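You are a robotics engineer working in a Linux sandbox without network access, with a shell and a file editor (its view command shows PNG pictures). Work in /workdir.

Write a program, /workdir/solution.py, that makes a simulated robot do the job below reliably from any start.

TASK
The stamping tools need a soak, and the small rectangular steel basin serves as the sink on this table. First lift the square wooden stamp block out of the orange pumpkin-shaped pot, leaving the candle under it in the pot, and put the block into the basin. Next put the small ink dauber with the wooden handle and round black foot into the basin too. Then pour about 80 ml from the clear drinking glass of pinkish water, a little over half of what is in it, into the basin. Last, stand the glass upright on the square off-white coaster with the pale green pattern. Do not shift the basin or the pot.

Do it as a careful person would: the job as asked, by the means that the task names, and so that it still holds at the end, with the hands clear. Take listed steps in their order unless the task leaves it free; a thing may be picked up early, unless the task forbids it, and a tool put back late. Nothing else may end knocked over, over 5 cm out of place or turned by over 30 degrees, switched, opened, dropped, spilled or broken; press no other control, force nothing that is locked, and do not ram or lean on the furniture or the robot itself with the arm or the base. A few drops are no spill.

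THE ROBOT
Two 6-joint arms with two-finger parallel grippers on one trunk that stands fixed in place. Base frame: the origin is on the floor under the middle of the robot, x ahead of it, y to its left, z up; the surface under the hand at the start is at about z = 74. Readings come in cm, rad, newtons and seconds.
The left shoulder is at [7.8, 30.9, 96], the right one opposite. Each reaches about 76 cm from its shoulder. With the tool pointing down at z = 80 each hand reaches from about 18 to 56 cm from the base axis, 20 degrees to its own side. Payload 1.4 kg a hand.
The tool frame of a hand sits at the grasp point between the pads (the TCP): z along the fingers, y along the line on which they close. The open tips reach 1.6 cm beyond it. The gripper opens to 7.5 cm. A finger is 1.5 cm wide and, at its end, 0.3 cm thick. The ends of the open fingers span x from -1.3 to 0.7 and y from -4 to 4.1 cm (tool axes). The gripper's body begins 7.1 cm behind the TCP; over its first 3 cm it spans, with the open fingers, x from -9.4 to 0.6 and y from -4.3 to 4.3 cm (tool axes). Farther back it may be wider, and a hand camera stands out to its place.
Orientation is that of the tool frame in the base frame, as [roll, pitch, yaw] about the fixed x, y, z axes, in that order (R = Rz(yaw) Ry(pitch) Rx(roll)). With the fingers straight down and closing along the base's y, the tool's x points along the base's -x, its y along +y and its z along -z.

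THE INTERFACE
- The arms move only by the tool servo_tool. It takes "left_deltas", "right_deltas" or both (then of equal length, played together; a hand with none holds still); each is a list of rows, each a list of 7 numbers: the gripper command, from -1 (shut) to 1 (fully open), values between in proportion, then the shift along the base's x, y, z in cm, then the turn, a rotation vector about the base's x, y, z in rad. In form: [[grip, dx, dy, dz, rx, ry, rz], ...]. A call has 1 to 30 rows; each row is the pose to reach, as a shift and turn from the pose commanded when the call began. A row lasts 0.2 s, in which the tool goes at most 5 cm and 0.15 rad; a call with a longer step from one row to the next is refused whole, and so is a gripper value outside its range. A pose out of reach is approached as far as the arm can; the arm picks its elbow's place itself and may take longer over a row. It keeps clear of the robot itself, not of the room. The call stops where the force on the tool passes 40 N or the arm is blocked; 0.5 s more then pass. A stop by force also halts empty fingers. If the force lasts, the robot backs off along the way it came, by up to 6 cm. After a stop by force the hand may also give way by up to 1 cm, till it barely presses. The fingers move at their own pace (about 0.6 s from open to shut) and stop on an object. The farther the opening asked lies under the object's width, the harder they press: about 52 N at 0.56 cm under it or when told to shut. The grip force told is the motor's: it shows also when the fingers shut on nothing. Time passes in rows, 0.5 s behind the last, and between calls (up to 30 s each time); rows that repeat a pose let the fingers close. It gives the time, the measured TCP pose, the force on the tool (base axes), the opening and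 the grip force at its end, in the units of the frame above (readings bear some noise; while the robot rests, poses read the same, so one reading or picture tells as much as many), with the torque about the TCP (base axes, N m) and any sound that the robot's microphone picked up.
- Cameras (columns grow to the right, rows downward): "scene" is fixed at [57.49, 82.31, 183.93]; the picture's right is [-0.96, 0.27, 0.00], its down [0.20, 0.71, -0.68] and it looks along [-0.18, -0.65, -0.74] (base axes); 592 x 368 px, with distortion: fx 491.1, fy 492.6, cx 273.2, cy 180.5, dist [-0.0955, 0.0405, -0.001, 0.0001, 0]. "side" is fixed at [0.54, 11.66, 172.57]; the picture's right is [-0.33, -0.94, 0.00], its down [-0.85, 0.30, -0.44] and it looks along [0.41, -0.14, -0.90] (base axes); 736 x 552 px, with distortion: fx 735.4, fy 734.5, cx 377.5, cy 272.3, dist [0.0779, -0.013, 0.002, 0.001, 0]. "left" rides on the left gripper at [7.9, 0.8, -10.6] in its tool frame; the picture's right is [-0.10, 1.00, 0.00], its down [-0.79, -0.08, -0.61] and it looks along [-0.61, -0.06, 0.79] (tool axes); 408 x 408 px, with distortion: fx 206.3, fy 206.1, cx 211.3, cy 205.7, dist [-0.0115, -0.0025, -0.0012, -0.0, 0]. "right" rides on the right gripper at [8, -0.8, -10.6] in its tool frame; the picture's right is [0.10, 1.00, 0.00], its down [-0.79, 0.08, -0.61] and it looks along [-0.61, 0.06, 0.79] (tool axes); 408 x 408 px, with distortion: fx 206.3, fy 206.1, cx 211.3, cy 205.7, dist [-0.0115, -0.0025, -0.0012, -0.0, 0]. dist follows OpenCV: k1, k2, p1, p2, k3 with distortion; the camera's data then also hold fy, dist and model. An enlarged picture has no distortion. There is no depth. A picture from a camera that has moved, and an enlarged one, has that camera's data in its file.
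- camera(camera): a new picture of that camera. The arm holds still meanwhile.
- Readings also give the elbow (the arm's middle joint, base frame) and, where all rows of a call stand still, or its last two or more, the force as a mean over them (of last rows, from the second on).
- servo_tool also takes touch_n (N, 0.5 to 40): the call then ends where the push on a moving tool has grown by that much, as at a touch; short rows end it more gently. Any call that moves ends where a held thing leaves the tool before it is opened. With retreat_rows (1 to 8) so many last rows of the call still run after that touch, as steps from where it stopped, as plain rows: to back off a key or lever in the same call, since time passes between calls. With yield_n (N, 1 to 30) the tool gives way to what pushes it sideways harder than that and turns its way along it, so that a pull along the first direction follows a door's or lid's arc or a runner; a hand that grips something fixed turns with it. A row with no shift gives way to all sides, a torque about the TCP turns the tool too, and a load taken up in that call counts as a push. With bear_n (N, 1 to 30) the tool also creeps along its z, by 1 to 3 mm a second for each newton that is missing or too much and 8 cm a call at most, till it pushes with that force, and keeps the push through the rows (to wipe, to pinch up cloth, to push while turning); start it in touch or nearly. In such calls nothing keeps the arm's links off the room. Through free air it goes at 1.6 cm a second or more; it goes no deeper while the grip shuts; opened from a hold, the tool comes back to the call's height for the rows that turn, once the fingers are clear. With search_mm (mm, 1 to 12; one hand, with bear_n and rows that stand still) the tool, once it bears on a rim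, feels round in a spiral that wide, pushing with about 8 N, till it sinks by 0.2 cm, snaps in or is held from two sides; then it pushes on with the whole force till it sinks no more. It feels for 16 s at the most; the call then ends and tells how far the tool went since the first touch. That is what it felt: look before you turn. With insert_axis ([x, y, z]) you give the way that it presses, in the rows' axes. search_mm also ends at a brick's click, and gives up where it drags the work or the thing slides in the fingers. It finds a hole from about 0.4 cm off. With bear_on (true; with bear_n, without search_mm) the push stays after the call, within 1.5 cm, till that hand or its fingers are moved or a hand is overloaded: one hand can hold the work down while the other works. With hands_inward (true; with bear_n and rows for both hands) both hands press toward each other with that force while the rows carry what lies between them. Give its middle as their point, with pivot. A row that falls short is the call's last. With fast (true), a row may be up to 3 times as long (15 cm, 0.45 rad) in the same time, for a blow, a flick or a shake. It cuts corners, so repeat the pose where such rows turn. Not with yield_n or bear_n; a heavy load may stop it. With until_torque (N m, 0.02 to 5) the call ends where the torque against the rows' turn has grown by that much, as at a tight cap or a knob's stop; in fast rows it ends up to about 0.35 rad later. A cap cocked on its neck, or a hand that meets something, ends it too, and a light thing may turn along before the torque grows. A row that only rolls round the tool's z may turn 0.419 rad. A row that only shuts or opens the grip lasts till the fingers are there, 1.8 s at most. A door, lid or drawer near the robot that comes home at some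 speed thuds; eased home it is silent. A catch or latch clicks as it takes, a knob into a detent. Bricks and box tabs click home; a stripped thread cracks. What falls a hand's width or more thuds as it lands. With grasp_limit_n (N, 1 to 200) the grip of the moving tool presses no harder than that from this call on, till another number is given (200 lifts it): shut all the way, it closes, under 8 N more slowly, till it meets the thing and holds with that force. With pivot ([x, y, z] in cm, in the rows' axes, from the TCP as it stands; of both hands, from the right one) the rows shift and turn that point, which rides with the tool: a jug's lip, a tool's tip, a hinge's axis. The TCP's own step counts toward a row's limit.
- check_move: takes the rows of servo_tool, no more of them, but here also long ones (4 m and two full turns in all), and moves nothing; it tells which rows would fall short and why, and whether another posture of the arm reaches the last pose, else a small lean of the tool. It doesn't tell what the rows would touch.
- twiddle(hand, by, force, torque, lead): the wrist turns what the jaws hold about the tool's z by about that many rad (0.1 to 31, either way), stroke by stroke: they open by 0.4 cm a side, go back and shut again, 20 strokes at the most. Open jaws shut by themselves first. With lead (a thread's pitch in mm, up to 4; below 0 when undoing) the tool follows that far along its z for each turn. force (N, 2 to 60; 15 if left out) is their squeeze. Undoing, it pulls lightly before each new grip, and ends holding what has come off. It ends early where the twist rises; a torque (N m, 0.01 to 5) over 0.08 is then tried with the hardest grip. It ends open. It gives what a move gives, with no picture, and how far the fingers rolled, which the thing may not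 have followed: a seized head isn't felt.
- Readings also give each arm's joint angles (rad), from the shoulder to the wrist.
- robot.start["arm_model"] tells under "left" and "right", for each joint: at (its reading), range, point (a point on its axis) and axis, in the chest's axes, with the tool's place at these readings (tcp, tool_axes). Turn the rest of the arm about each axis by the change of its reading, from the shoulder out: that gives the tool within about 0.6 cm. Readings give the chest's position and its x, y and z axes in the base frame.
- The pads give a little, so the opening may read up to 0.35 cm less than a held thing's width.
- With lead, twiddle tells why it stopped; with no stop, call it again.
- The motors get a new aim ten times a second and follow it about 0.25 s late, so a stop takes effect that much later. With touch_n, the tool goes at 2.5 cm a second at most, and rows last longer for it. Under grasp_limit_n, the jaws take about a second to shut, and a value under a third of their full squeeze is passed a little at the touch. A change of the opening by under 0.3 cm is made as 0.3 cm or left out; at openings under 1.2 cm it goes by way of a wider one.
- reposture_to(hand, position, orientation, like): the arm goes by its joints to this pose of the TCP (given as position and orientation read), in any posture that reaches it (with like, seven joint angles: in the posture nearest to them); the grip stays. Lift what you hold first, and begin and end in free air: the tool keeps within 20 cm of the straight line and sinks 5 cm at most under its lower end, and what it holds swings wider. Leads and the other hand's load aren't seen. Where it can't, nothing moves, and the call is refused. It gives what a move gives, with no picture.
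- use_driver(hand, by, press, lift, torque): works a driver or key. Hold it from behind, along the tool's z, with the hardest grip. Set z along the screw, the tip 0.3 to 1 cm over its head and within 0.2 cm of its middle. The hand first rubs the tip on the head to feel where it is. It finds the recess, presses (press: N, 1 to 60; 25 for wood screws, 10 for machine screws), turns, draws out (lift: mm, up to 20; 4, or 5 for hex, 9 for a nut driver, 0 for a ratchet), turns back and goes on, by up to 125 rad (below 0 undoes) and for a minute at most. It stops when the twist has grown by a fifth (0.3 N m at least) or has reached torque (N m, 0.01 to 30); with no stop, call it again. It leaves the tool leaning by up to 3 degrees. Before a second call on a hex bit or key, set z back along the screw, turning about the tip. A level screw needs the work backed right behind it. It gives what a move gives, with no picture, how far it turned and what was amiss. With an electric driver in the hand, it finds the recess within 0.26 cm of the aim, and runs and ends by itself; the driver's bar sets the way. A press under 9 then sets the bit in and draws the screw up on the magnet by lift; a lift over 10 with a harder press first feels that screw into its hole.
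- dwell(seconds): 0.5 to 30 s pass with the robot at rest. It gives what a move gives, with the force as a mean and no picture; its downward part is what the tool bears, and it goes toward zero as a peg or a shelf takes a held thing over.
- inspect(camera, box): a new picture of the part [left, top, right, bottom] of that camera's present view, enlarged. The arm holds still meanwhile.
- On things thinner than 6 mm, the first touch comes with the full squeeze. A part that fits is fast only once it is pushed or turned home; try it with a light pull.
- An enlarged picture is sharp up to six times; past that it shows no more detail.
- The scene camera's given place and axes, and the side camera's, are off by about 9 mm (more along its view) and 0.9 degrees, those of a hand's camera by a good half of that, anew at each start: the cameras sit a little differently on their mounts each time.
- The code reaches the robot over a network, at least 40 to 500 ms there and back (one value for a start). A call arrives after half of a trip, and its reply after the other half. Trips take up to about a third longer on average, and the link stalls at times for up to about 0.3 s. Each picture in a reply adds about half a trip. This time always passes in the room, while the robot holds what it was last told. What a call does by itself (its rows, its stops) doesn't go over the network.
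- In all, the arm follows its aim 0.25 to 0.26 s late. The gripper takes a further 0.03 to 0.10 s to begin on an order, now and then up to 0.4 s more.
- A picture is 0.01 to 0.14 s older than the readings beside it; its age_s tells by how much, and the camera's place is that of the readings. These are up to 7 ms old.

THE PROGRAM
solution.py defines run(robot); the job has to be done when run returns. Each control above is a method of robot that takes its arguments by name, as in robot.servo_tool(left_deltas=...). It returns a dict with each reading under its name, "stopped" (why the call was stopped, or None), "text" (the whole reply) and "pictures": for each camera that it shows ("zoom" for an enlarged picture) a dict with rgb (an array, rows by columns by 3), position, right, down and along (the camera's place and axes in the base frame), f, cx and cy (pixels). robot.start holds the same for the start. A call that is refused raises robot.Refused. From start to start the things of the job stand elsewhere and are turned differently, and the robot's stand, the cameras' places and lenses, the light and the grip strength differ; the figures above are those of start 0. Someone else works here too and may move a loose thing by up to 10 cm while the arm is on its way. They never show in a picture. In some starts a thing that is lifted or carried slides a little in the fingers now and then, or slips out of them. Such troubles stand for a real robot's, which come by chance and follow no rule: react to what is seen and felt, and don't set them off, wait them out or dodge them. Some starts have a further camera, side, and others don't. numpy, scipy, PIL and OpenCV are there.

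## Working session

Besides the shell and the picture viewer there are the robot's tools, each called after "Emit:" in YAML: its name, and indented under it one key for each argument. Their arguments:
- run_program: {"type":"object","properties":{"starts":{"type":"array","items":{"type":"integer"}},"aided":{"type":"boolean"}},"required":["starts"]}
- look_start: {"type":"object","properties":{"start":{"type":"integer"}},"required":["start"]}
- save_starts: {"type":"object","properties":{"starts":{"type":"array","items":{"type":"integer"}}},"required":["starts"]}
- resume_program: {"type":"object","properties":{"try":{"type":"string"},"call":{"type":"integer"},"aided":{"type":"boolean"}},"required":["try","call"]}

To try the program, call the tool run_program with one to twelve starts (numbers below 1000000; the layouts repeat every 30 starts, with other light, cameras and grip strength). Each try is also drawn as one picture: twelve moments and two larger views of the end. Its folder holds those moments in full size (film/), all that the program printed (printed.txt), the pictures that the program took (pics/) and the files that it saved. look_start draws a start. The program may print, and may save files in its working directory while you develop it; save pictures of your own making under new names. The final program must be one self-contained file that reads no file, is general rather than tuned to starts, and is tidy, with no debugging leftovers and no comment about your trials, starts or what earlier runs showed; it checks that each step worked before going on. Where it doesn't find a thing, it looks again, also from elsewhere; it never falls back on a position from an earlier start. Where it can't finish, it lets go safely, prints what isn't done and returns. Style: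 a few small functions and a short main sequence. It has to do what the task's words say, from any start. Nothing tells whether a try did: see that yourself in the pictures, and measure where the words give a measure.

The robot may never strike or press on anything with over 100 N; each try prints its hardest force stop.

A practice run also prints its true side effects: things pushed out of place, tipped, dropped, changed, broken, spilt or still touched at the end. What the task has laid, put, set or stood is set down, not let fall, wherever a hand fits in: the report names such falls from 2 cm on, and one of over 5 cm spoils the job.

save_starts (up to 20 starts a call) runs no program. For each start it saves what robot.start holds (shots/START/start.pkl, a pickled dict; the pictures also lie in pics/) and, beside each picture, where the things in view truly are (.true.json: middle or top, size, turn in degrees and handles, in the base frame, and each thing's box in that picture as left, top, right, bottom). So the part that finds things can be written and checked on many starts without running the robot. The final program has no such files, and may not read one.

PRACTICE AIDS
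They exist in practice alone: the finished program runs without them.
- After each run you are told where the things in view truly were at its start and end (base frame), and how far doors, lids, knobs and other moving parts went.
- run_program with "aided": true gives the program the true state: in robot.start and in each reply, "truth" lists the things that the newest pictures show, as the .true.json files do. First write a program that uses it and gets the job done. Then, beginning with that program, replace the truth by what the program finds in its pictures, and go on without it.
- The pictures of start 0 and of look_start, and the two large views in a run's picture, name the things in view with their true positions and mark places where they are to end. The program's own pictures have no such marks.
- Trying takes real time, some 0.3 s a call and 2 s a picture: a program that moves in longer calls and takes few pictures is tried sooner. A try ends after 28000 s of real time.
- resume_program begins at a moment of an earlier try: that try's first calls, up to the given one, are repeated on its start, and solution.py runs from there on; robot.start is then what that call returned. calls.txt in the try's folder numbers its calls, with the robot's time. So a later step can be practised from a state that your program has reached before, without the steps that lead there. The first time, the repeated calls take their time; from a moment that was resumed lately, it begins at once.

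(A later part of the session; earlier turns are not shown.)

```bash
cd /workdir; cat > tab.py <<'E'
import pickle,json,glob,os,sys
for s in sorted(int(x) for x in os.listdir('shots')):
    if s<int(sys.argv[1]): continue
    d=pickle.load(open(f'shots/{s}/start.pkl','rb'))
    T={}
    for f in glob.glob(f'shots/{s}/pics/*.true.json'):
        for t in json.load(open(f))['things']: T[t['name']]=t
    o=f"{s} {'side' in d['pictures']} L{d['left_position'][1]:.0f}"
    for n in ['flower rubber stamp','cleaner tank','ink dauber','dye cup','coaster blank','folder wallet']:
        t=T.get(n)
        o+=f" {n[:4]} {t and (t['centre'][0],t['centre'][1],t['yaw'])}"
    print(o)
E
python3 tab.py 20
cat > mont.py <<'E'
import sys,cv2,numpy as np
def mont(files,cols,out,size=None):
    ims=[cv2.imread(f) for f in files]
    if size: ims=[cv2.resize(i,size,interpolation=cv2.INTER_AREA if size[0]<i.shape[1] else cv2.INTER_CUBIC) for i in ims]
    h=max(i.shape[0] for i in ims);w=max(i.shape[1] for i in ims)
    rows=-(-len(ims)//cols)
    M=np.zeros((rows*h,cols*w,3),np.uint8)
    for k,i in enumerate(ims): M[k//cols*h:k//cols*h+i.shape[0],k%cols*w:k%cols*w+i.shape[1]]=i
    cv2.imwrite(out,M)
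if __name__=='__main__':
    mont(sys.argv[3:],int(sys.argv[2]),sys.argv[1])
E
mkdir -p v; python3 mont.py v/a.png 3 shots/{1,2,3,4,5,6,7,8,9,10,11,12}/pics/000_scene.png;  python3 mont.py v/b.png 2 shots/{1,2,7,11}/pics/000_side.png
```

```text
20 True L45 flow (42.0, 20.0, 0.0) clea (53.4, 1.6, 95.0) ink  (33.1, -3.3, -51.0) dye  (57.5, -15.5, -113.0) coas (34.7, -12.9, -82.0) fold (63.8, -1.2, -90.0)
21 True L45 flow (42.0, 20.0, 0.0) clea (56.1, -1.6, 106.0) ink  (39.4, 7.3, 79.0) dye  (58.6, -20.2, -158.0) coas (40.8, -19.4, 40.0) fold (63.8, -1.2, -90.0)
22 True L45 flow (42.0, 20.0, 0.0) clea (59.2, 2.6, -90.0) ink  (35.1, 3.5, 49.0) dye  (57.8, -16.9, -132.0) coas (39.3, -21.7, -127.0) fold (63.8, -1.2, -90.0)
23 True L43 flow (42.0, 20.0, 0.0) clea (35.5, 0.9, -162.0) ink  (43.6, -9.7, -125.0) dye  (58.6, -31.1, -27.0) coas (36.1, -21.1, 92.0) fold (63.8, -1.2, -90.0)
24 True L44 flow (47.0, 15.0, 0.0) clea (58.1, -4.0, -17.0) ink  (35.8, -1.2, 86.0) dye  (68.2, -20.7, 155.0) coas (49.4, -17.1, 0.0) fold (68.8, -6.2, -90.0)
25 True L9 flow (42.0, 25.0, 0.0) clea (49.8, -2.6, -103.0) ink  (35.2, 1.4, 160.0) dye  (60.7, -16.6, 86.0) coas (36.9, -10.6, -5.0) fold (63.8, 3.8, -90.0)
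26 True L43 flow (47.0, 15.0, 0.0) clea (57.2, -6.1, 154.0) ink  (44.3, -0.6, -166.0) dye  (66.0, -22.1, -86.0) coas (41.3, -22.8, 170.0) fold (68.8, -6.2, -90.0)
27 True L46 flow (47.0, 25.0, 0.0) clea (53.1, 0.0, 170.0) ink  (51.9, 9.7, 81.0) dye  (55.2, -16.3, -142.0) coas (39.6, -14.7, 173.0) fold None
28 True L5 flow (42.0, 20.0, 0.0) clea (55.3, -2.6, 79.0) ink  (44.6, -10.1, -104.0) dye  (61.8, -17.0, -96.0) coas (40.8, -31.3, -1.0) fold (63.8, -1.2, -90.0)
29 True L46 flow (47.0, 25.0, 0.0) clea (55.9, 3.5, -134.0) ink  (35.7, -8.7, -91.0) dye  (66.3, -14.7, -4.0) coas (41.4, -19.8, -142.0) fold None
30 True L43 flow (42.0, 20.0, 0.0) clea (47.1, -6.5, -110.0) ink  (35.7, -0.9, 146.0) dye  (52.4, -21.5, -3.0) coas (33.8, -23.4, 143.0) fold (63.8, -1.2, -90.0)
31 True L43 flow (42.0, 20.0, 0.0) clea (50.0, 0.0, 0.0) ink  (49.0, -8.6, -46.0) dye  (50.6, -25.8, -131.0) coas (38.7, -23.2, -86.0) fold (63.8, -1.2, -90.0)
32 True L45 flow (47.0, 25.0, 0.0) clea (59.5, 1.0, -98.0) ink  (41.3, -4.4, 53.0) dye  (67.5, -23.8, 46.0) coas (49.1, -19.7, -7.0) fold None
33 True L40 flow (42.0, 15.0, 0.0) clea (47.6, -7.7, -110.0) ink  (32.5, -14.4, 1.0) dye  (56.3, -28.5, -158.0) coas (32.2, -28.3, -89.0) fold (63.8, -6.2, -90.0)
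34 True L6 flow (42.0, 20.0, 0.0) clea (55.8, 1.3, -108.0) ink  (39.0, -3.4, -79.0) dye  (61.0, -19.4, -28.0) coas (39.8, -27.2, -135.0) fold (63.8, -1.2, -90.0)
35 True L42 flow (42.0, 15.0, 0.0) clea (50.0, -5.7, 10.0) ink  (44.9, -15.6, -95.0) dye  (50.4, -30.1, 155.0) coas (33.9, -16.7, 90.0) fold (63.8, -6.2, -90.0)
36 True L3 flow (42.0, 15.0, 0.0) clea (56.4, -9.2, -65.0) ink  (39.5, -8.3, -178.0) dye  (55.2, -29.1, 31.0) coas (37.2, -20.2, 125.0) fold (63.8, -6.2, -90.0)
37 True L2 flow (42.0, 15.0, 0.0) clea (52.7, -6.7, 105.0) ink  (41.3, -14.6, 165.0) dye  (59.7, -35.2, 14.0) coas (40.1, -25.5, -64.0) fold (63.8, -6.2, -90.0)
38 True L40 flow (42.0, 15.0, 0.0) clea (58.0, -8.7, -87.0) ink  (46.6, -13.7, 129.0) dye  (51.5, -35.8, 58.0) coas (34.9, -37.4, 90.0) fold (63.8, -6.2, -90.0)
39 True L3 flow (42.0, 20.0, 0.0) clea (53.1, -5.0, 68.0) ink  (32.3, -11.7, -14.0) dye  (56.0, -21.5, -61.0) coas (37.1, -29.7, 161.0) fold (63.8, -1.2, -90.0)
```

View /workdir/v/a.png

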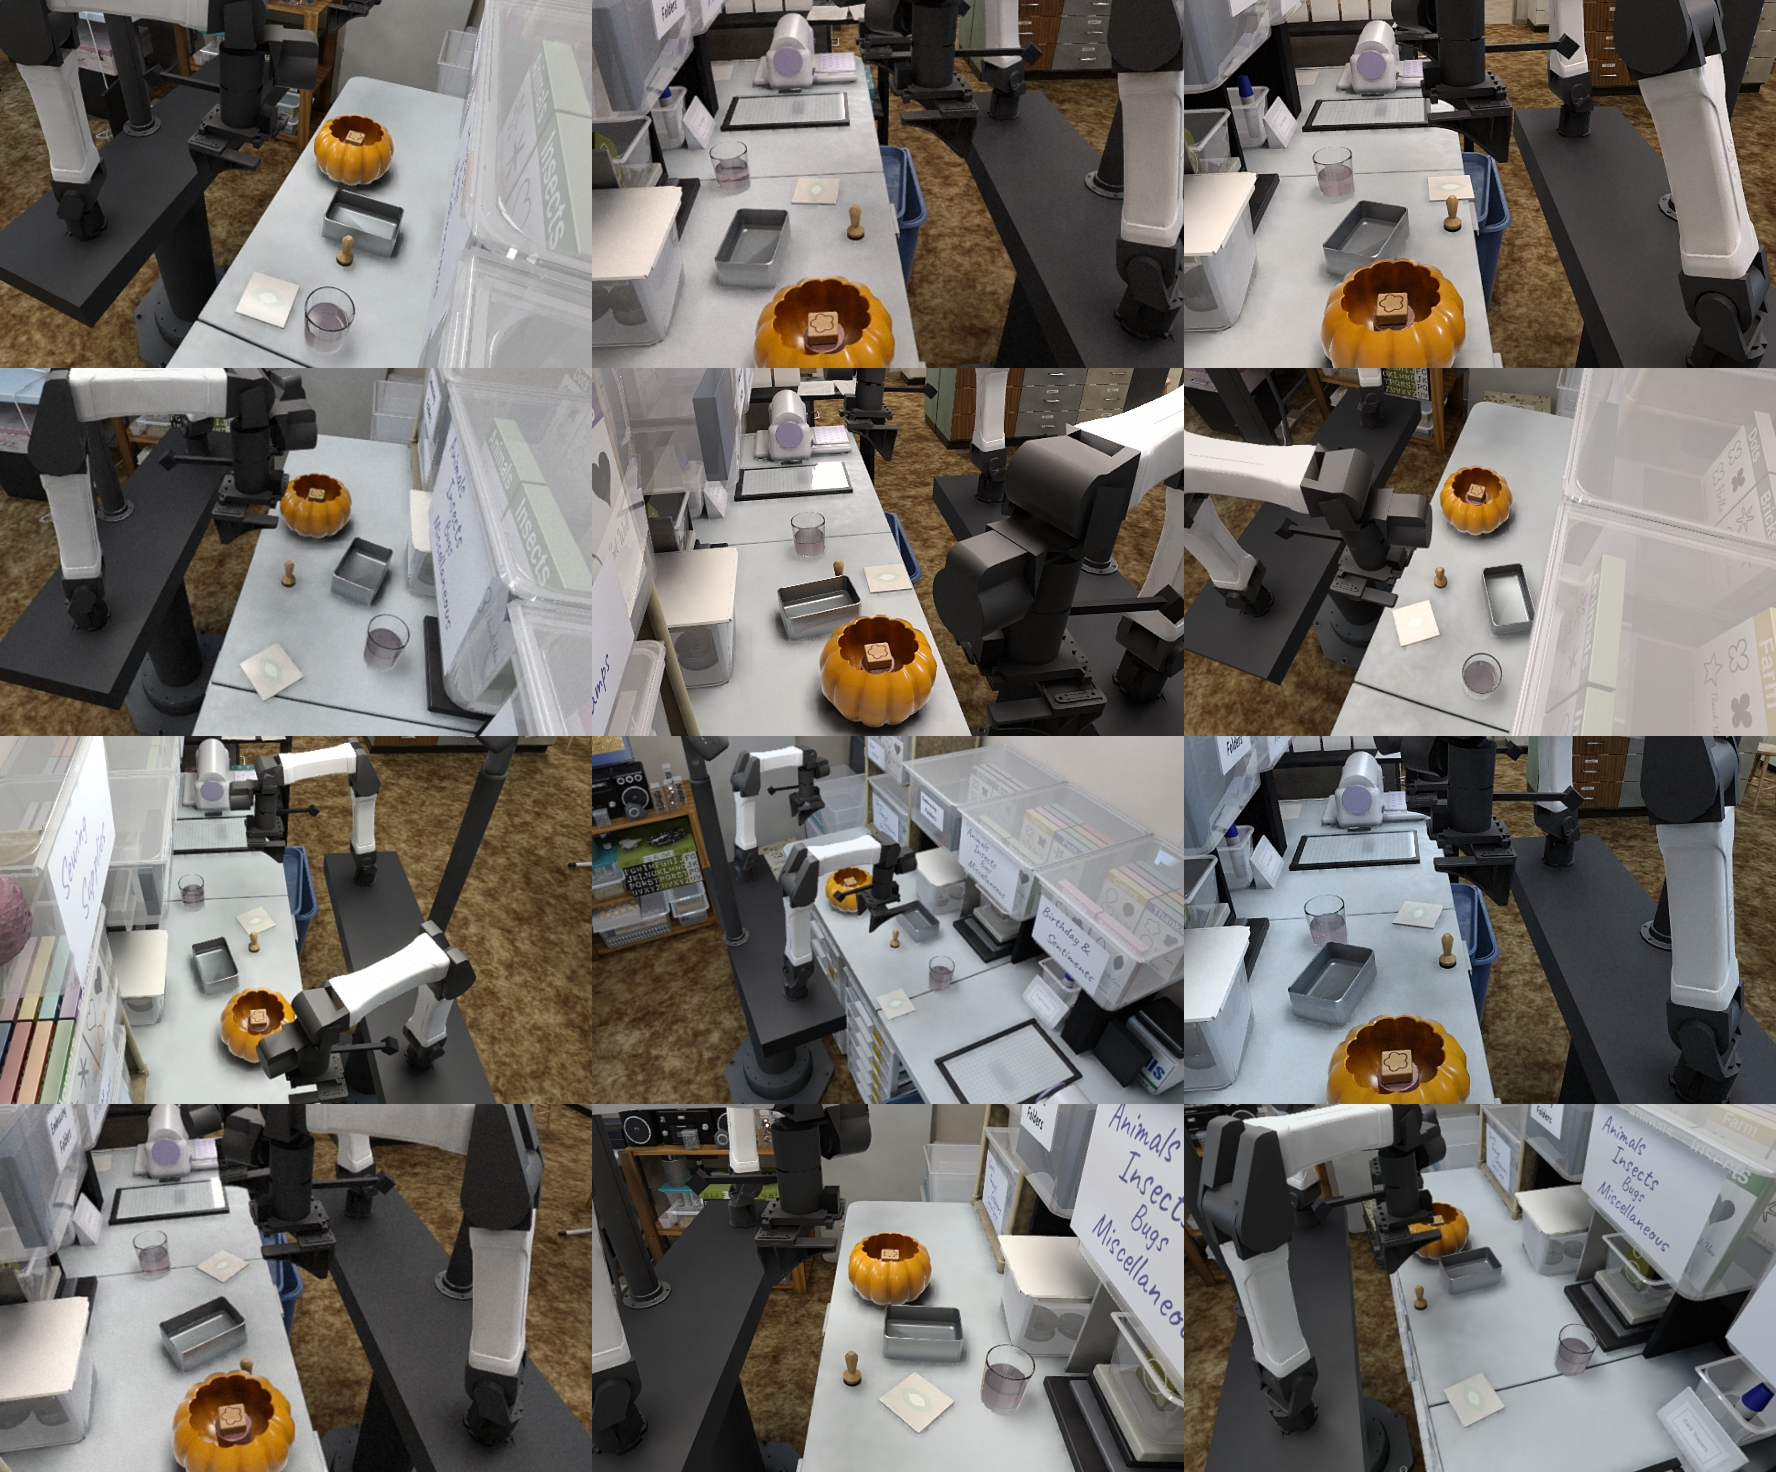

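View /workdir/v/b.png

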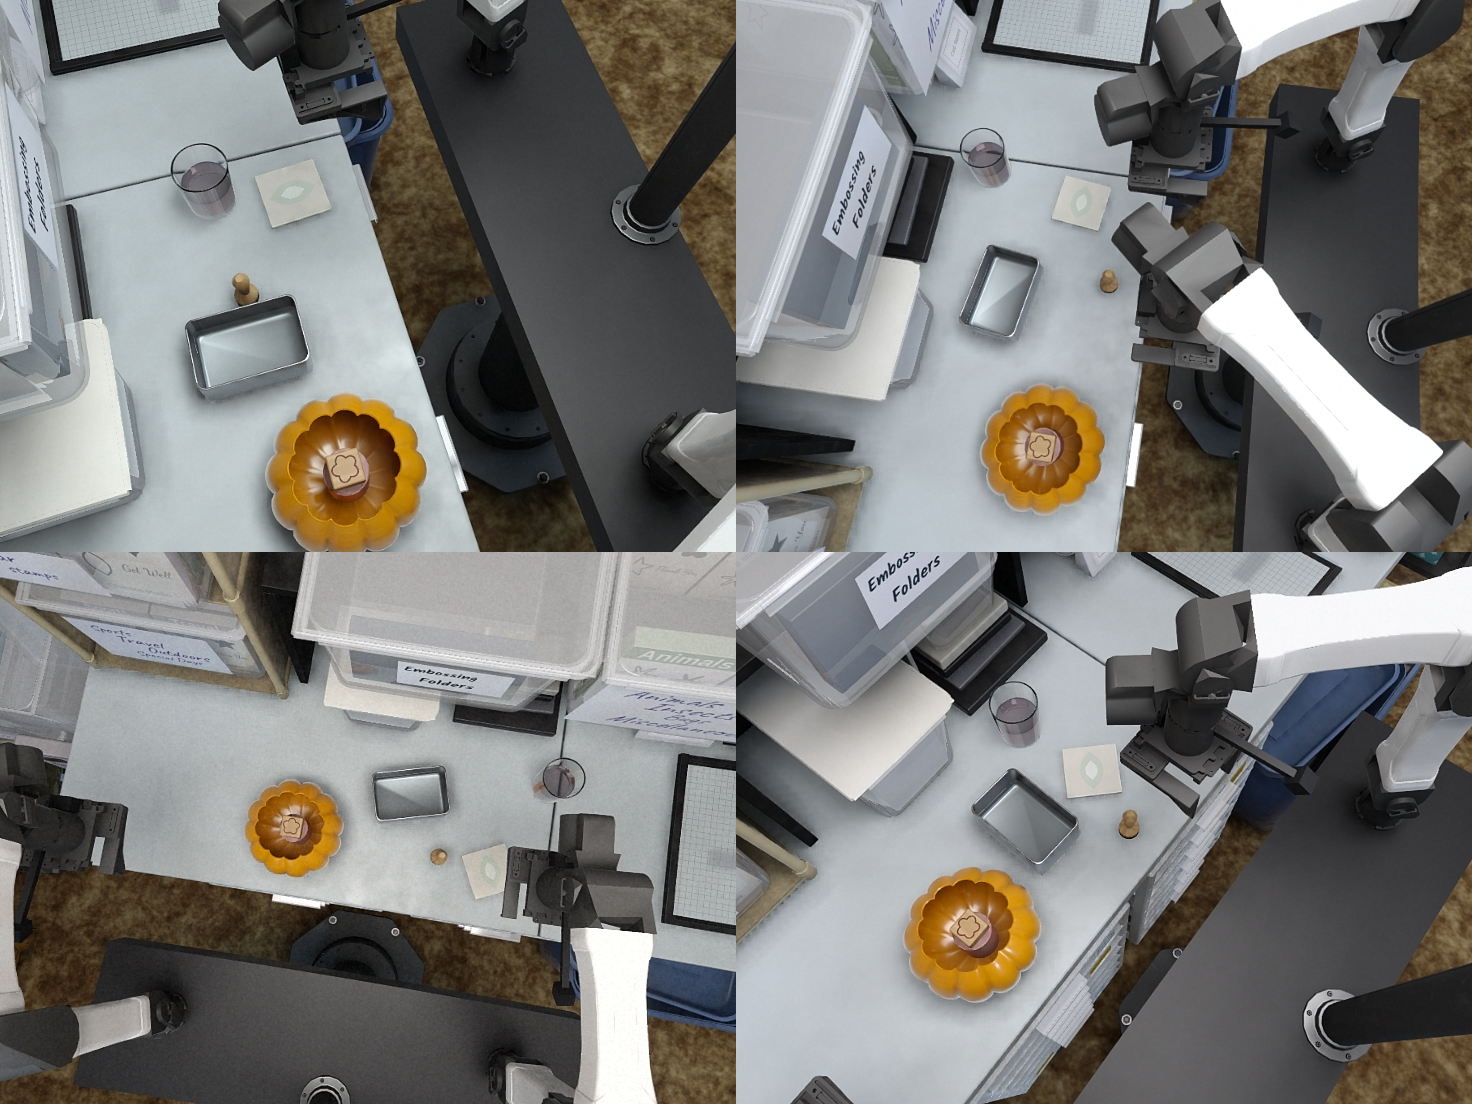

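```bash
cd /workdir; cat > solution.py <<'E'
import numpy as np, cv2, pickle
from scipy.spatial.transform import Rotation as Rot
def proj(p,X):
    d=np.array(X)-p['position']; R=np.array([p['right'],p['down'],p['along']])
    c=R@d
    return np.array([p['cx']+p['f']*c[0]/c[2],p['cy']+p['f']*c[1]/c[2]]),c[2]
def run(robot):
    s=robot.start
    print(s.keys())
    T={t['name']:t for t in s['truth']}
    print(T.keys())
    for cam in ['scene','side']:
        for n in ['dye cup','ink dauber','pumpkin bowl','cleaner tank','coaster blank']:
            uv,z=proj(s['pictures'][cam],T[n]['centre'])
            r=s['pictures'][cam]['f']*max(T[n]['size'])*0.85/z
            box=[int(uv[0]-r),int(uv[1]-r),int(uv[0]+r),int(uv[1]+r)]
            try:
                o=robot.inspect(camera=cam,box=box)
                p=o['pictures']['zoom']
                print(cam,n,box,{k:(v if k!='rgb' else v.shape) for k,v in p.items()},o.get('clock'))
            except robot.Refused as e: print('ref',e)
    print(o['text'])
    o=robot.servo_tool(right_deltas=[[1,0,0,1,0,0,0],[1,0,0,2,0,0,0]])
    print(o['text']); print(o.keys(), o['pictures'].keys())
    o=robot.check_move(right_deltas=[[1,10,0,1,0,0,0],[1,60,0,2,0,0,0]])
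    print(o)
    o=robot.dwell(seconds=0.5)
    print(o['text'])
    print(o['truth'])
E
```

```text
(no output)
```

Emit:
run_program:
  starts: [11]
  aided: true

```text
start 11: the program ran to its end; ended at 6 s after 13 calls; force stops 0; side effects: none; picture: runs/003_start11/film.png
truly, at the start (base frame, cm): flower rubber stamp middle [42.0, 20.0, 82.7], turned 0.0 degrees; cleaner tank middle [48.4, 1.4, 77.0], turned 178.0 degrees; ink dauber middle [35.2, -8.6, 77.5], turned 108.0 degrees; dye cup middle [61.7, -11.8, 78.6], turned 104.0 degrees; coaster blank middle [46.8, -13.2, 74.3], turned -135.0 degrees; pumpkin bowl middle [42.0, 20.0, 79.8], turned 0.0 degrees; pillar candle middle [42.0, 20.0, 78.0], turned 0.0 degrees; folder wallet middle [63.8, -1.2, 116.7], turned -90.0 degrees
truly, at the end (base frame, cm): flower rubber stamp middle [42.0, 20.0, 82.7], turned 0.0 degrees; cleaner tank middle [48.4, 1.4, 77.0], turned 178.0 degrees; ink dauber middle [35.2, -8.6, 77.5], turned 108.0 degrees; dye cup middle [61.7, -11.8, 78.6], turned 104.0 degrees; coaster blank middle [46.8, -13.2, 74.3], turned -135.0 degrees; pumpkin bowl middle [42.0, 20.0, 79.8], turned 0.0 degrees; pillar candle middle [42.0, 20.0, 78.0], turned 0.0 degrees; folder wallet middle [63.8, -1.2, 116.7], turned -90.0 degrees
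.8, 78.6], 'size': [8.0, 7.8, 9.2], 'yaw': 104.0, 'tilt': 0, 'foot_top_z': [74.0, 83.2]}, {'name': 'coaster blank', 'centre': [46.8, -13.2, 74.3], 'size': [9.5, 9.5, 0.6], 'yaw': -135.0, 'tilt': 0, 'foot_top_z': [74.0, 74.6]}, {'name': 'pumpkin bowl', 'centre': [42.0, 20.0, 79.8], 'size': [18.4, 17.5, 11.6], 'yaw': 0.0, 'tilt': 0, 'foot_top_z': [74.0, 85.6]}, {'name': 'pillar candle', 'centre': [42.0, 20.0, 78.0], 'size': [5.6, 5.6, 7.0], 'yaw': 0.0, 'tilt': 0, 'foot_top_z': [74.5, 81.5]}, {'name': 'folder wallet', 'centre': [63.8, -1.2, 116.7], 'size': [22.5, 3.0, 12.0], 'yaw': -90.0, 'tilt': 0, 'foot_top_z': [110.7, 122.7]}], 'pictures': {}}
clock: 5.8
left_position: [26.73, 45.3, 100.87]
left_orientation: [3.131, 0.0, -3.14]
left_ft_force: [0.0, -0.2, 0.1]
left_mean force: [0.24, -0.21, 0.13]
left_ft_torque: [-0.01, 0.02, 0.03]
left_width: 7.5
left_grasp_force: 0.0
left_joint angles: [-0.541, 0.084, 0.0, 1.623, 1.429, 1.58, -0.541]
left_elbow: [9.6, 32.21, 122.31]
right_position: [25.19, -10.53, 103.13]
right_orientation: [3.14, 0.007, -3.138]
right_ft_force: [-2.8, -1.9, -2.9]
right_mean force: [-2.4, -2.27, -2.4]
right_ft_torque: [0.04, 0.01, -0.02]
right_width: 7.5
right_grasp_force: 0.1
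right_joint angles: [0.693, 0.141, 0.0, 1.468, 1.525, 1.574, 0.689]
right_elbow: [10.4, -26.32, 122.09]
chest position: [-0.01, 0.01, 96.01]
chest axes: [[1.0, 0.0, 0.0], [0.0, 1.0, 0.0], [0.0, 0.0, 1.0]]
[{'name': 'flower rubber stamp', 'centre': [42.0, 20.0, 82.7], 'size': [4.0, 4.0, 2.4], 'yaw': 0.0, 'tilt': 0, 'foot_top_z': [81.5, 83.9]}, {'name': 'cleaner tank', 'centre': [48.4, 1.4, 77.0], 'size': [15.0, 10.0, 6.0], 'yaw': 178.0, 'tilt': 0, 'foot_top_z': [74.0, 80.0]}, {'name': 'ink dauber', 'centre': [35.2, -8.6, 77.5], 'size': [3.4, 3.4, 7.0], 'yaw': 108.0, 'tilt': 0, 'foot_top_z': [74.0, 81.0]}, {'name': 'dye cup', 'centre': [61.7, -11.8, 78.6], 'size': [8.0, 7.8, 9.2], 'yaw': 104.0, 'tilt': 0, 'foot_top_z': [74.0, 83.2]}, {'name': 'coaster blank', 'centre': [46.8, -13.2, 74.3], 'size': [9.5, 9.5, 0.6], 'yaw': -135.0, 'tilt': 0, 'foot_top_z': [74.0, 74.6]}, {'name': 'pumpkin bowl', 'centre': [42.0, 20.0, 79.8], 'size': [18.4, 17.5, 11.6], 'yaw': 0.0, 'tilt': 0, 'foot_top_z': [74.0, 85.6]}, {'name': 'pillar candle', 'centre': [42.0, 20.0, 78.0], 'size': [5.6, 5.6, 7.0], 'yaw': 0.0, 'tilt': 0, 'foot_top_z': [74.5, 81.5]}, {'name': 'folder wallet', 'centre': [63.8, -1.2, 116.7], 'size': [22.5, 3.0, 12.0], 'yaw': -90.0, 'tilt': 0, 'foot_top_z': [110.7, 122.7]}]
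```

```bash
cd /workdir; ls -R runs/003_start11 | head -60; cut -c1-600 runs/003_start11/printed.txt | head -64 | grep -v '^left_\|^right_'; cat runs/003_start11/calls.txt
```

```text
runs/003_start11:
calls.txt
film
film.png
pics
printed.txt
solution.py

runs/003_start11/film:
00_0s.png
01_0s.png
02_0s.png
03_6s.png
04_6s.png
05_6s.png
06_6s.png
07_6s.png
08_6s.png
09_6s.png
10_6s.png
11_6s.png

runs/003_start11/pics:
000_left.json
000_left.png
000_right.json
000_right.png
000_scene.json
000_scene.png
000_side.json
000_side.png
001_zoom.json
001_zoom.png
002_zoom.json
002_zoom.png
003_zoom.json
003_zoom.png
004_zoom.json
004_zoom.png
005_zoom.json
005_zoom.png
006_zoom.json
006_zoom.png
007_zoom.json
007_zoom.png
008_zoom.json
008_zoom.png
009_zoom.json
009_zoom.png
010_zoom.json
010_zoom.png
dict_keys(['stopped', 'text', 'clock', 'left_position', 'left_orientation', 'left_ft_force', 'left_ft_torque', 'left_width', 'left_grasp_force', 'left_joint angles', 'left_elbow', 'right_position', 'right_orientation', 'right_ft_force', 'right_ft_torque', 'right_width', 'right_grasp_force', 'right_joint angles', 'right_elbow', 'chest position', 'chest axes', 'truth', 'pictures', 'arm_model'])
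dict_keys(['flower rubber stamp', 'cleaner tank', 'ink dauber', 'dye cup', 'coaster blank', 'pumpkin bowl', 'pillar candle', 'folder wallet'])
scene dye cup [367, 227, 461, 320] {'position': array([ 40.05, -59.03, 132.51]), 'right': array([0.9991, 0.0426, 0.    ]), 'down': array([ 0.0254, -0.5958, -0.8027]), 'along': array([-0.0342,  0.802 , -0.5963]), 'f': 1600.2, 'cx': -260.2, 'cy': -180.5, 'age_s': 0.081, 'rgb': (373, 592, 3)} None
scene ink dauber [224, 225, 291, 292] {'position': array([ 40.05, -59.03, 132.51]), 'right': array([0.9991, 0.0426, 0.    ]), 'down': array([ 0.0254, -0.5958, -0.8027]), 'along': array([-0.0342,  0.802 , -0.5963]), 'f': 2283.2, 'cx': 383.2, 'cy': -245.3, 'age_s': 0.078, 'rgb': (373, 592, 3)} None
scene pumpkin bowl [228, 91, 364, 228] {'position': array([ 40.05, -59.03, 132.51]), 'right': array([0.9991, 0.0426, 0.    ]), 'down': array([ 0.0254, -0.5958, -0.8027]), 'along': array([-0.0342,  0.802 , -0.5963]), 'f': 1122.6, 'cx': 233.4, 'cy': 243.9, 'age_s': 0.076, 'rgb': (373, 592, 3)} None
scene cleaner tank [263, 160, 393, 290] {'position': array([ 40.05, -59.03, 132.51]), 'right': array([0.9991, 0.0426, 0.    ]), 'down': array([ 0.0254, -0.5958, -0.8027]), 'along': array([-0.0342,  0.802 , -0.5963]), 'f': 1175.9, 'cx': 137.8, 'cy': 58.2, 'age_s': 0.073, 'rgb': (373, 592, 3)} None
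scene coaster blank [276, 247, 370, 341] {'position': array([ 40.05, -59.03, 132.51]), 'right': array([0.9991, 0.0426, 0.    ]), 'down': array([ 0.0254, -0.5958, -0.8027]), 'along': array([-0.0342,  0.802 , -0.5963]), 'f': 1597.2, 'cx': 100.1, 'cy': -256.6, 'age_s': 0.07, 'rgb': (373, 592, 3)} None
side dye cup [240, 119, 332, 211] {'position': array([ 14.91,  22.88, 171.09]), 'right': array([-0.7885, -0.615 ,  0.    ]), 'down': array([-0.572 ,  0.7334, -0.3672]), 'along': array([ 0.2258, -0.2896, -0.9301]), 'f': 3749.0, 'cx': 915.4, 'cy': 918.1, 'age_s': 0.057, 'rgb': (550, 736, 3)} None
side ink dauber [361, 233, 435, 307] {'position': array([ 14.91,  22.88, 171.09]), 'right': array([-0.7885, -0.615 ,  0.    ]), 'down': array([-0.572 ,  0.7334, -0.3672]), 'along': array([ 0.2258, -0.2896, -0.9301]), 'f': 4642.2, 'cx': 215.7, 'cy': 292.2, 'age_s': 0.064, 'rgb': (550, 736, 3)} None
side pumpkin bowl [137, 274, 350, 486] {'position': array([ 14.91,  22.88, 171.09]), 'right': array([-0.7885, -0.615 ,  0.    ]), 'down': array([-0.572 ,  0.7334, -0.3672]), 'along': array([ 0.2258, -0.2896, -0.9301]), 'f': 1635.6, 'cx': 715.5, 'cy': -4.1, 'age_s': 0.072, 'rgb': (550, 736, 3)} None
side cleaner tank [217, 191, 374, 348] {'position': array([ 14.91,  22.88, 171.09]), 'right': array([-0.7885, -0.615 ,  0.    ]), 'down': array([-0.572 ,  0.7334, -0.3672]), 'along': array([ 0.2258, -0.2896, -0.9301]), 'f': 2189.4, 'cx': 654.1, 'cy': 285.0, 'age_s': 0.079, 'rgb': (550, 736, 3)} None
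side coaster blank [313, 172, 407, 266] {'position': array([ 14.91,  22.88, 171.09]), 'right': array([-0.7885, -0.615 ,  0.    ]), 'down': array([-0.572 ,  0.7334, -0.3672]), 'along': array([ 0.2258, -0.2896, -0.9301]), 'f': 3655.4, 'cx': 470.5, 'cy': 587.3, 'age_s': 0.077, 'rgb': (550, 736, 3)} None
5.85 times; it has an f, cx and cy of its own
clock: 4.4
right joints allow a turn about the tool's z of: [1.396, -2.967]
chest position: [-0.01, 0.01, 96.01]
chest axes: [[1.0, 0.0, 0.0], [0.0, 1.0, 0.0], [0.0, 0.0, 1.0]]
dict_keys(['stopped', 'text', 'clock', 'left_position', 'left_orientation', 'left_ft_force', 'left_ft_torque', 'left_width', 'left_grasp_force', 'left_joint angles', 'left_elbow', 'right_position', 'right_orientation', 'right_ft_force', 'right_ft_torque', 'right_width', 'right_grasp_force', 'right_joint angles', 'right_elbow', "right joints allow a turn about the tool's z of", 'chest position', 'chest axes', 'truth', 'pictures']) dict_keys([])
{'stopped': None, 'text': 'right hand would fall short: row 1, 2 (row 1: joint 4 at its end (1 is at the shoulder); short by 9.0 cm and 0.0 rad; no clear posture reaches the last pose from here)', 'right hand would fall short': 'row 1, 2 (row 1: joint 4 at its end (1 is at the shoulder); short by 9.0 cm and 0.0 rad; no clear posture reaches the last pose from here)', 'truth': [{'name': 'flower rubber stamp', 'centre': [42.0, 20.0, 82.7], 'size': [4.0, 4.0, 2.4], 'yaw': 0.0, 'tilt': 0, 'foot_top_z': [81.5, 83.9]}, {'name': 'cleaner tank', 'centre': [48.4, 1.4, 77.0], 'size': [15.0, 10.0, 6.0], 
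clock: 5.8
chest position: [-0.01, 0.01, 96.01]
chest axes: [[1.0, 0.0, 0.0], [0.0, 1.0, 0.0], [0.0, 0.0, 1.0]]
[{'name': 'flower rubber stamp', 'centre': [42.0, 20.0, 82.7], 'size': [4.0, 4.0, 2.4], 'yaw': 0.0, 'tilt': 0, 'foot_top_z': [81.5, 83.9]}, {'name': 'cleaner tank', 'centre': [48.4, 1.4, 77.0], 'size': [15.0, 10.0, 6.0], 'yaw': 178.0, 'tilt': 0, 'foot_top_z': [74.0, 80.0]}, {'name': 'ink dauber', 'centre': [35.2, -8.6, 77.5], 'size': [3.4, 3.4, 7.0], 'yaw': 108.0, 'tilt': 0, 'foot_top_z': [74.0, 81.0]}, {'name': 'dye cup', 'centre': [61.7, -11.8, 78.6], 'size': [8.0, 7.8, 9.2], 'yaw': 104.0, 'tilt': 0, 'foot_top_z': [74.0, 83.2]}, {'name': 'coaster blank', 'centre': [46.8, -13.2, 74.3], 'size'
1 0.2 s inspect
2 0.5 s inspect
3 0.8 s inspect
4 1.1 s inspect
5 1.5 s inspect
6 1.8 s inspect
7 2.1 s inspect
8 2.5 s inspect
9 2.8 s inspect
10 3.2 s inspect
11 4.4 s servo_tool
12 4.6 s check_move
13 5.8 s dwell
```

```bash
cd /workdir; python3 mont.py v/a.png 2 runs/003_start11/pics/00{1,2,3,4}_zoom.png runs/003_start11/pics/00{6,8}_zoom.png; cat runs/003_start11/pics/001_zoom.json
```

```text
{"position": [40.05, -59.03, 132.51], "right": [0.9991, 0.0426, 0.0], "down": [0.0254, -0.5958, -0.8027], "along": [-0.0342, 0.802, -0.5963], "f": 1600.2, "cx": -260.2, "cy": -180.5, "age_s": 0.081}
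```

View /workdir/v/a.png

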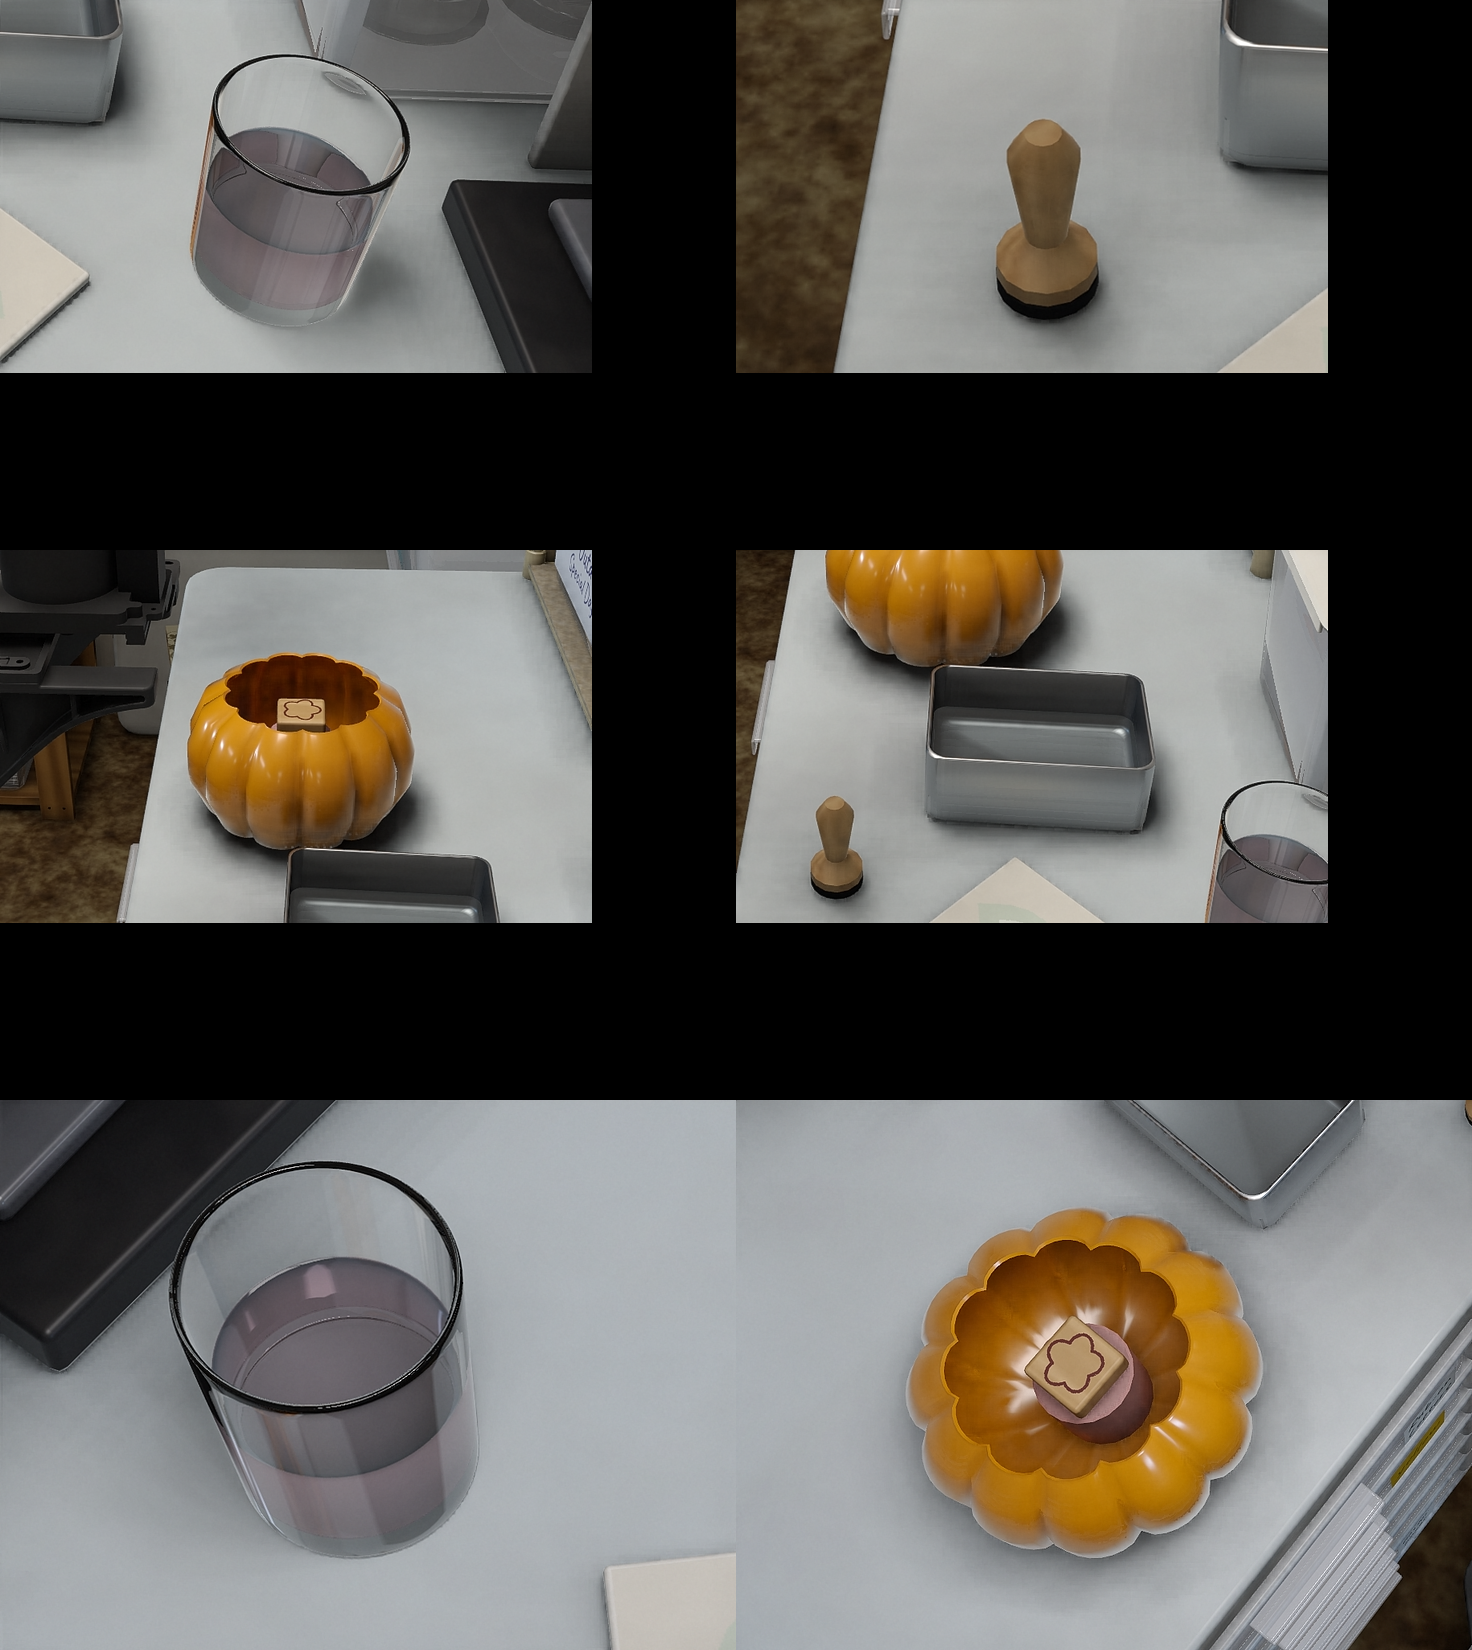

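```bash
cd /workdir; cat > base.py <<'E'
import numpy as np, cv2, pickle
from scipy.spatial.transform import Rotation as Rot
def proj(p,X):
    X=np.asarray(X,float)
    c=(X-p['position'])@np.array([p['right'],p['down'],p['along']]).T
    x,y=c[...,0]/c[...,2],c[...,1]/c[...,2]
    if 'dist' in p:
        k1,k2,p1,p2,k3=p['dist']; r=x*x+y*y; g=1+k1*r+k2*r*r
        x,y=x*g+2*p1*x*y+p2*(r+2*x*x),y*g+p1*(r+2*y*y)+2*p2*x*y
    return np.stack([p['cx']+p['f']*x,p['cy']+p.get('fy',p['f'])*y],-1)
DOWN=np.diag([-1.,1,-1])
def ori(az,pitch):
    return Rot.from_euler('yz',[-pitch,az],degrees=True).as_matrix()@DOWN
class Arm:
    def __init__(s,robot,hand):
        s.robot=robot;s.hand=hand;s.o=robot.start;s.grip=1.0
    @property
    def p(s): return np.array(s.o[s.hand+'_position'])
    @property
    def R(s): return Rot.from_euler('xyz',s.o[s.hand+'_orientation']).as_matrix()
    def rows(s,rows,**kw):
        s.o=s.robot.servo_tool(**{s.hand+'_deltas':[[float(x) for x in r] for r in rows]},**kw)
        if s.o['stopped']: print('stopped',s.o['stopped'])
        return s.o
    def go(s,p,R=None,grip=None,step=3.0,turn=0.1,fix=1,**kw):
        if grip is not None: s.grip=grip
        R=s.R if R is None else R
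        for k in range(1+fix):
            d=np.array(p)-s.p; w=Rot.from_matrix(R@s.R.T).as_rotvec()
            if k and np.linalg.norm(d)<0.15 and np.linalg.norm(w)<0.01: break
            n=int(min(30,max(1,np.ceil(np.linalg.norm(d)/step),np.ceil(np.linalg.norm(w)/turn))))
            s.rows([[s.grip,*(d*t),*(w*t)] for t in np.arange(1,n+1)/n],**kw)
            if s.o['stopped']: break
        return s.o
    def set(s,g,n=4,**kw):
        s.grip=g; return s.rows([[g,0,0,0,0,0,0]]*n,**kw)
    def state(s,tag=''):
        h=s.hand;o=s.o
        print(tag,'t',o['clock'],'p',o[h+'_position'],'o',o[h+'_orientation'],'w',o[h+'_width'],o[h+'_grasp_force'],'F',o[h+'_ft_force'],'q',o[h+'_joint angles'])
def zoom(robot,cam,pic,X,r):
    uv=proj(pic,X); d=np.linalg.norm(np.array(X)-pic['position']); k=pic['f']*r/d
    return robot.inspect(camera=cam,box=[int(uv[0]-k),int(uv[1]-k),int(uv[0]+k),int(uv[1]+k)])['pictures']['zoom']
def truth(o): return {t['name']:t for t in o['truth']}
E
cat > e1.py <<'E'
def run(robot):
    s=robot.start; T=truth(s); log=[]
    r=Arm(robot,'right'); l=Arm(robot,'left')
    def shot(a,tag):
        p=robot.camera(camera=a.hand)['pictures'][a.hand]; a.state(tag)
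        log.append((tag,a.hand,p,dict(a.o)))
        return p
    r.go([40,-5,100],ori(0,0))
    log.append(('hand','scene',zoom(robot,'scene',s['pictures']['scene'],r.p+[2,0,9],16),dict(r.o)))
    log.append(('hand2','scene',zoom(robot,'scene',s['pictures']['scene'],r.p+[2,0,3],7),dict(r.o)))
    r.go([40,-5,100],ori(0,50))
    log.append(('hand3','scene',zoom(robot,'scene',s['pictures']['scene'],r.p+[-6,0,5],16),dict(r.o)))
    for i,(p,az,pi) in enumerate([([30,-10,108],15,20),([30,-20,100],15,10),([42,-15,95],20,30),([45,-22,92],10,45),([45,-5,92],30,40),([40,0,100],40,20),([36,-15,92],0,0),([36,-15,95],50,10),([40,-15,95],-30,30)]):
        r.go(p,ori(az,pi)); shot(r,f'r{i}')
    for g in [1,0.3,-1]:
        r.set(g); log.append((f'tips{g}','right',robot.inspect(camera='right',box=[100,110,320,330])['pictures']['zoom'],dict(r.o)))
    r.go([28,-30,101],ori(0,0),1)
    for i,(p,az,pi) in enumerate([([30,10,108],-15,20),([38,20,95],0,30),([45,5,95],-30,40)]):
        l.go(p,ori(az,pi)); shot(l,f'l{i}')
    pickle.dump((T,log),open('log.pkl','wb'))
E
cat base.py e1.py > solution.py
```

```text
(no output)
```

Emit:
run_program:
  starts: [1]
  aided: true

```text
start 1: the program crashed; ended at 3 s after 3 calls; force stops 0; side effects: none; picture: runs/004_start1/film.png
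truly, at the start (base frame, cm): flower rubber stamp middle [42.0, 20.0, 82.7], turned 0.0 degrees; cleaner tank middle [50.0, 0.0, 77.0], turned 0.0 degrees; ink dauber middle [49.0, -8.6, 77.5], turned -46.0 degrees; dye cup middle [50.6, -25.8, 78.6], turned -131.0 degrees; coaster blank middle [38.7, -23.2, 74.3], turned -86.0 degrees; pumpkin bowl middle [42.0, 20.0, 79.8], turned 0.0 degrees; pillar candle middle [42.0, 20.0, 78.0], turned 0.0 degrees; stamp set middle [64.8, -27.4, 119.1], turned -90.0 degrees; folder wallet middle [63.8, -1.2, 116.7], turned -90.0 degrees; right paper tower top drawer middle [45.7, -25.3, 61.2], slid to 0.0 (shut 0.0, open 27.0)
truly, at the end (base frame, cm): flower rubber stamp middle [42.0, 20.0, 82.7], turned 0.0 degrees; cleaner tank middle [50.0, 0.0, 77.0], turned 0.0 degrees; ink dauber middle [49.0, -8.6, 77.5], turned -46.0 degrees; dye cup middle [50.6, -25.8, 78.6], turned -131.0 degrees; coaster blank middle [38.7, -23.2, 74.3], turned -86.0 degrees; folder wallet middle [63.8, -1.2, 116.7], turned -90.0 degrees; pumpkin bowl middle [42.0, 20.0, 79.8], turned 0.0 degrees; pillar candle middle [42.0, 20.0, 78.0], turned 0.0 degrees; stamp set middle [64.8, -27.4, 119.1], turned -90.0 degrees; note block middle [67.8, 7.0, 81.1], turned -90.0 degrees; right paper tower top drawer middle [45.7, -25.3, 61.2], slid to 0.0 (shut 0.0, open 27.0)
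truly, parts that move: right paper tower top drawer slides from 0 (shut) to 270 (open) mm: 0 at the start, 0 to 0 on the way, 0 at the end
Traceback (most recent call last):
  File "solution.py", line 52, in run
    log.append(('hand','scene',zoom(robot,'scene',s['pictures']['scene'],r.p+[2,0,9],16),dict(r.o)))
                               ~~~~^^^^^^^^^^^^^^^^^^^^^^^^^^^^^^^^^^^^^^^^^^^^^^^^^^^^^
  File "solution.py", line 42, in zoom
    return robot.inspect(camera=cam,box=[int(uv[0]-k),int(uv[1]-k),int(uv[0]+k),int(uv[1]+k)])['pictures']['zoom']
           ~~~~~~~~~~~~~^^^^^^^^^^^^^^^^^^^^^^^^^^^^^^^^^^^^^^^^^^^^^^^^^^^^^^^^^^^^^^^^^^^^^^
Refused: -9 is not a number from 0 to 368
```

```bash
cd /workdir; python3 - <<'E'
s=open('base.py').read()
s=s.replace("    return robot.inspect(camera=cam,box=[int(uv[0]-k),int(uv[1]-k),int(uv[0]+k),int(uv[1]+k)])","    h,w=pic['rgb'].shape[:2]\n    return robot.inspect(camera=cam,box=[int(v) for v in np.clip([uv[0]-k,uv[1]-k,uv[0]+k,uv[1]+k],0,[w,h,w,h])])")
open('base.py','w').write(s)
E
cat base.py e1.py > solution.py
```

```text
(no output)
```

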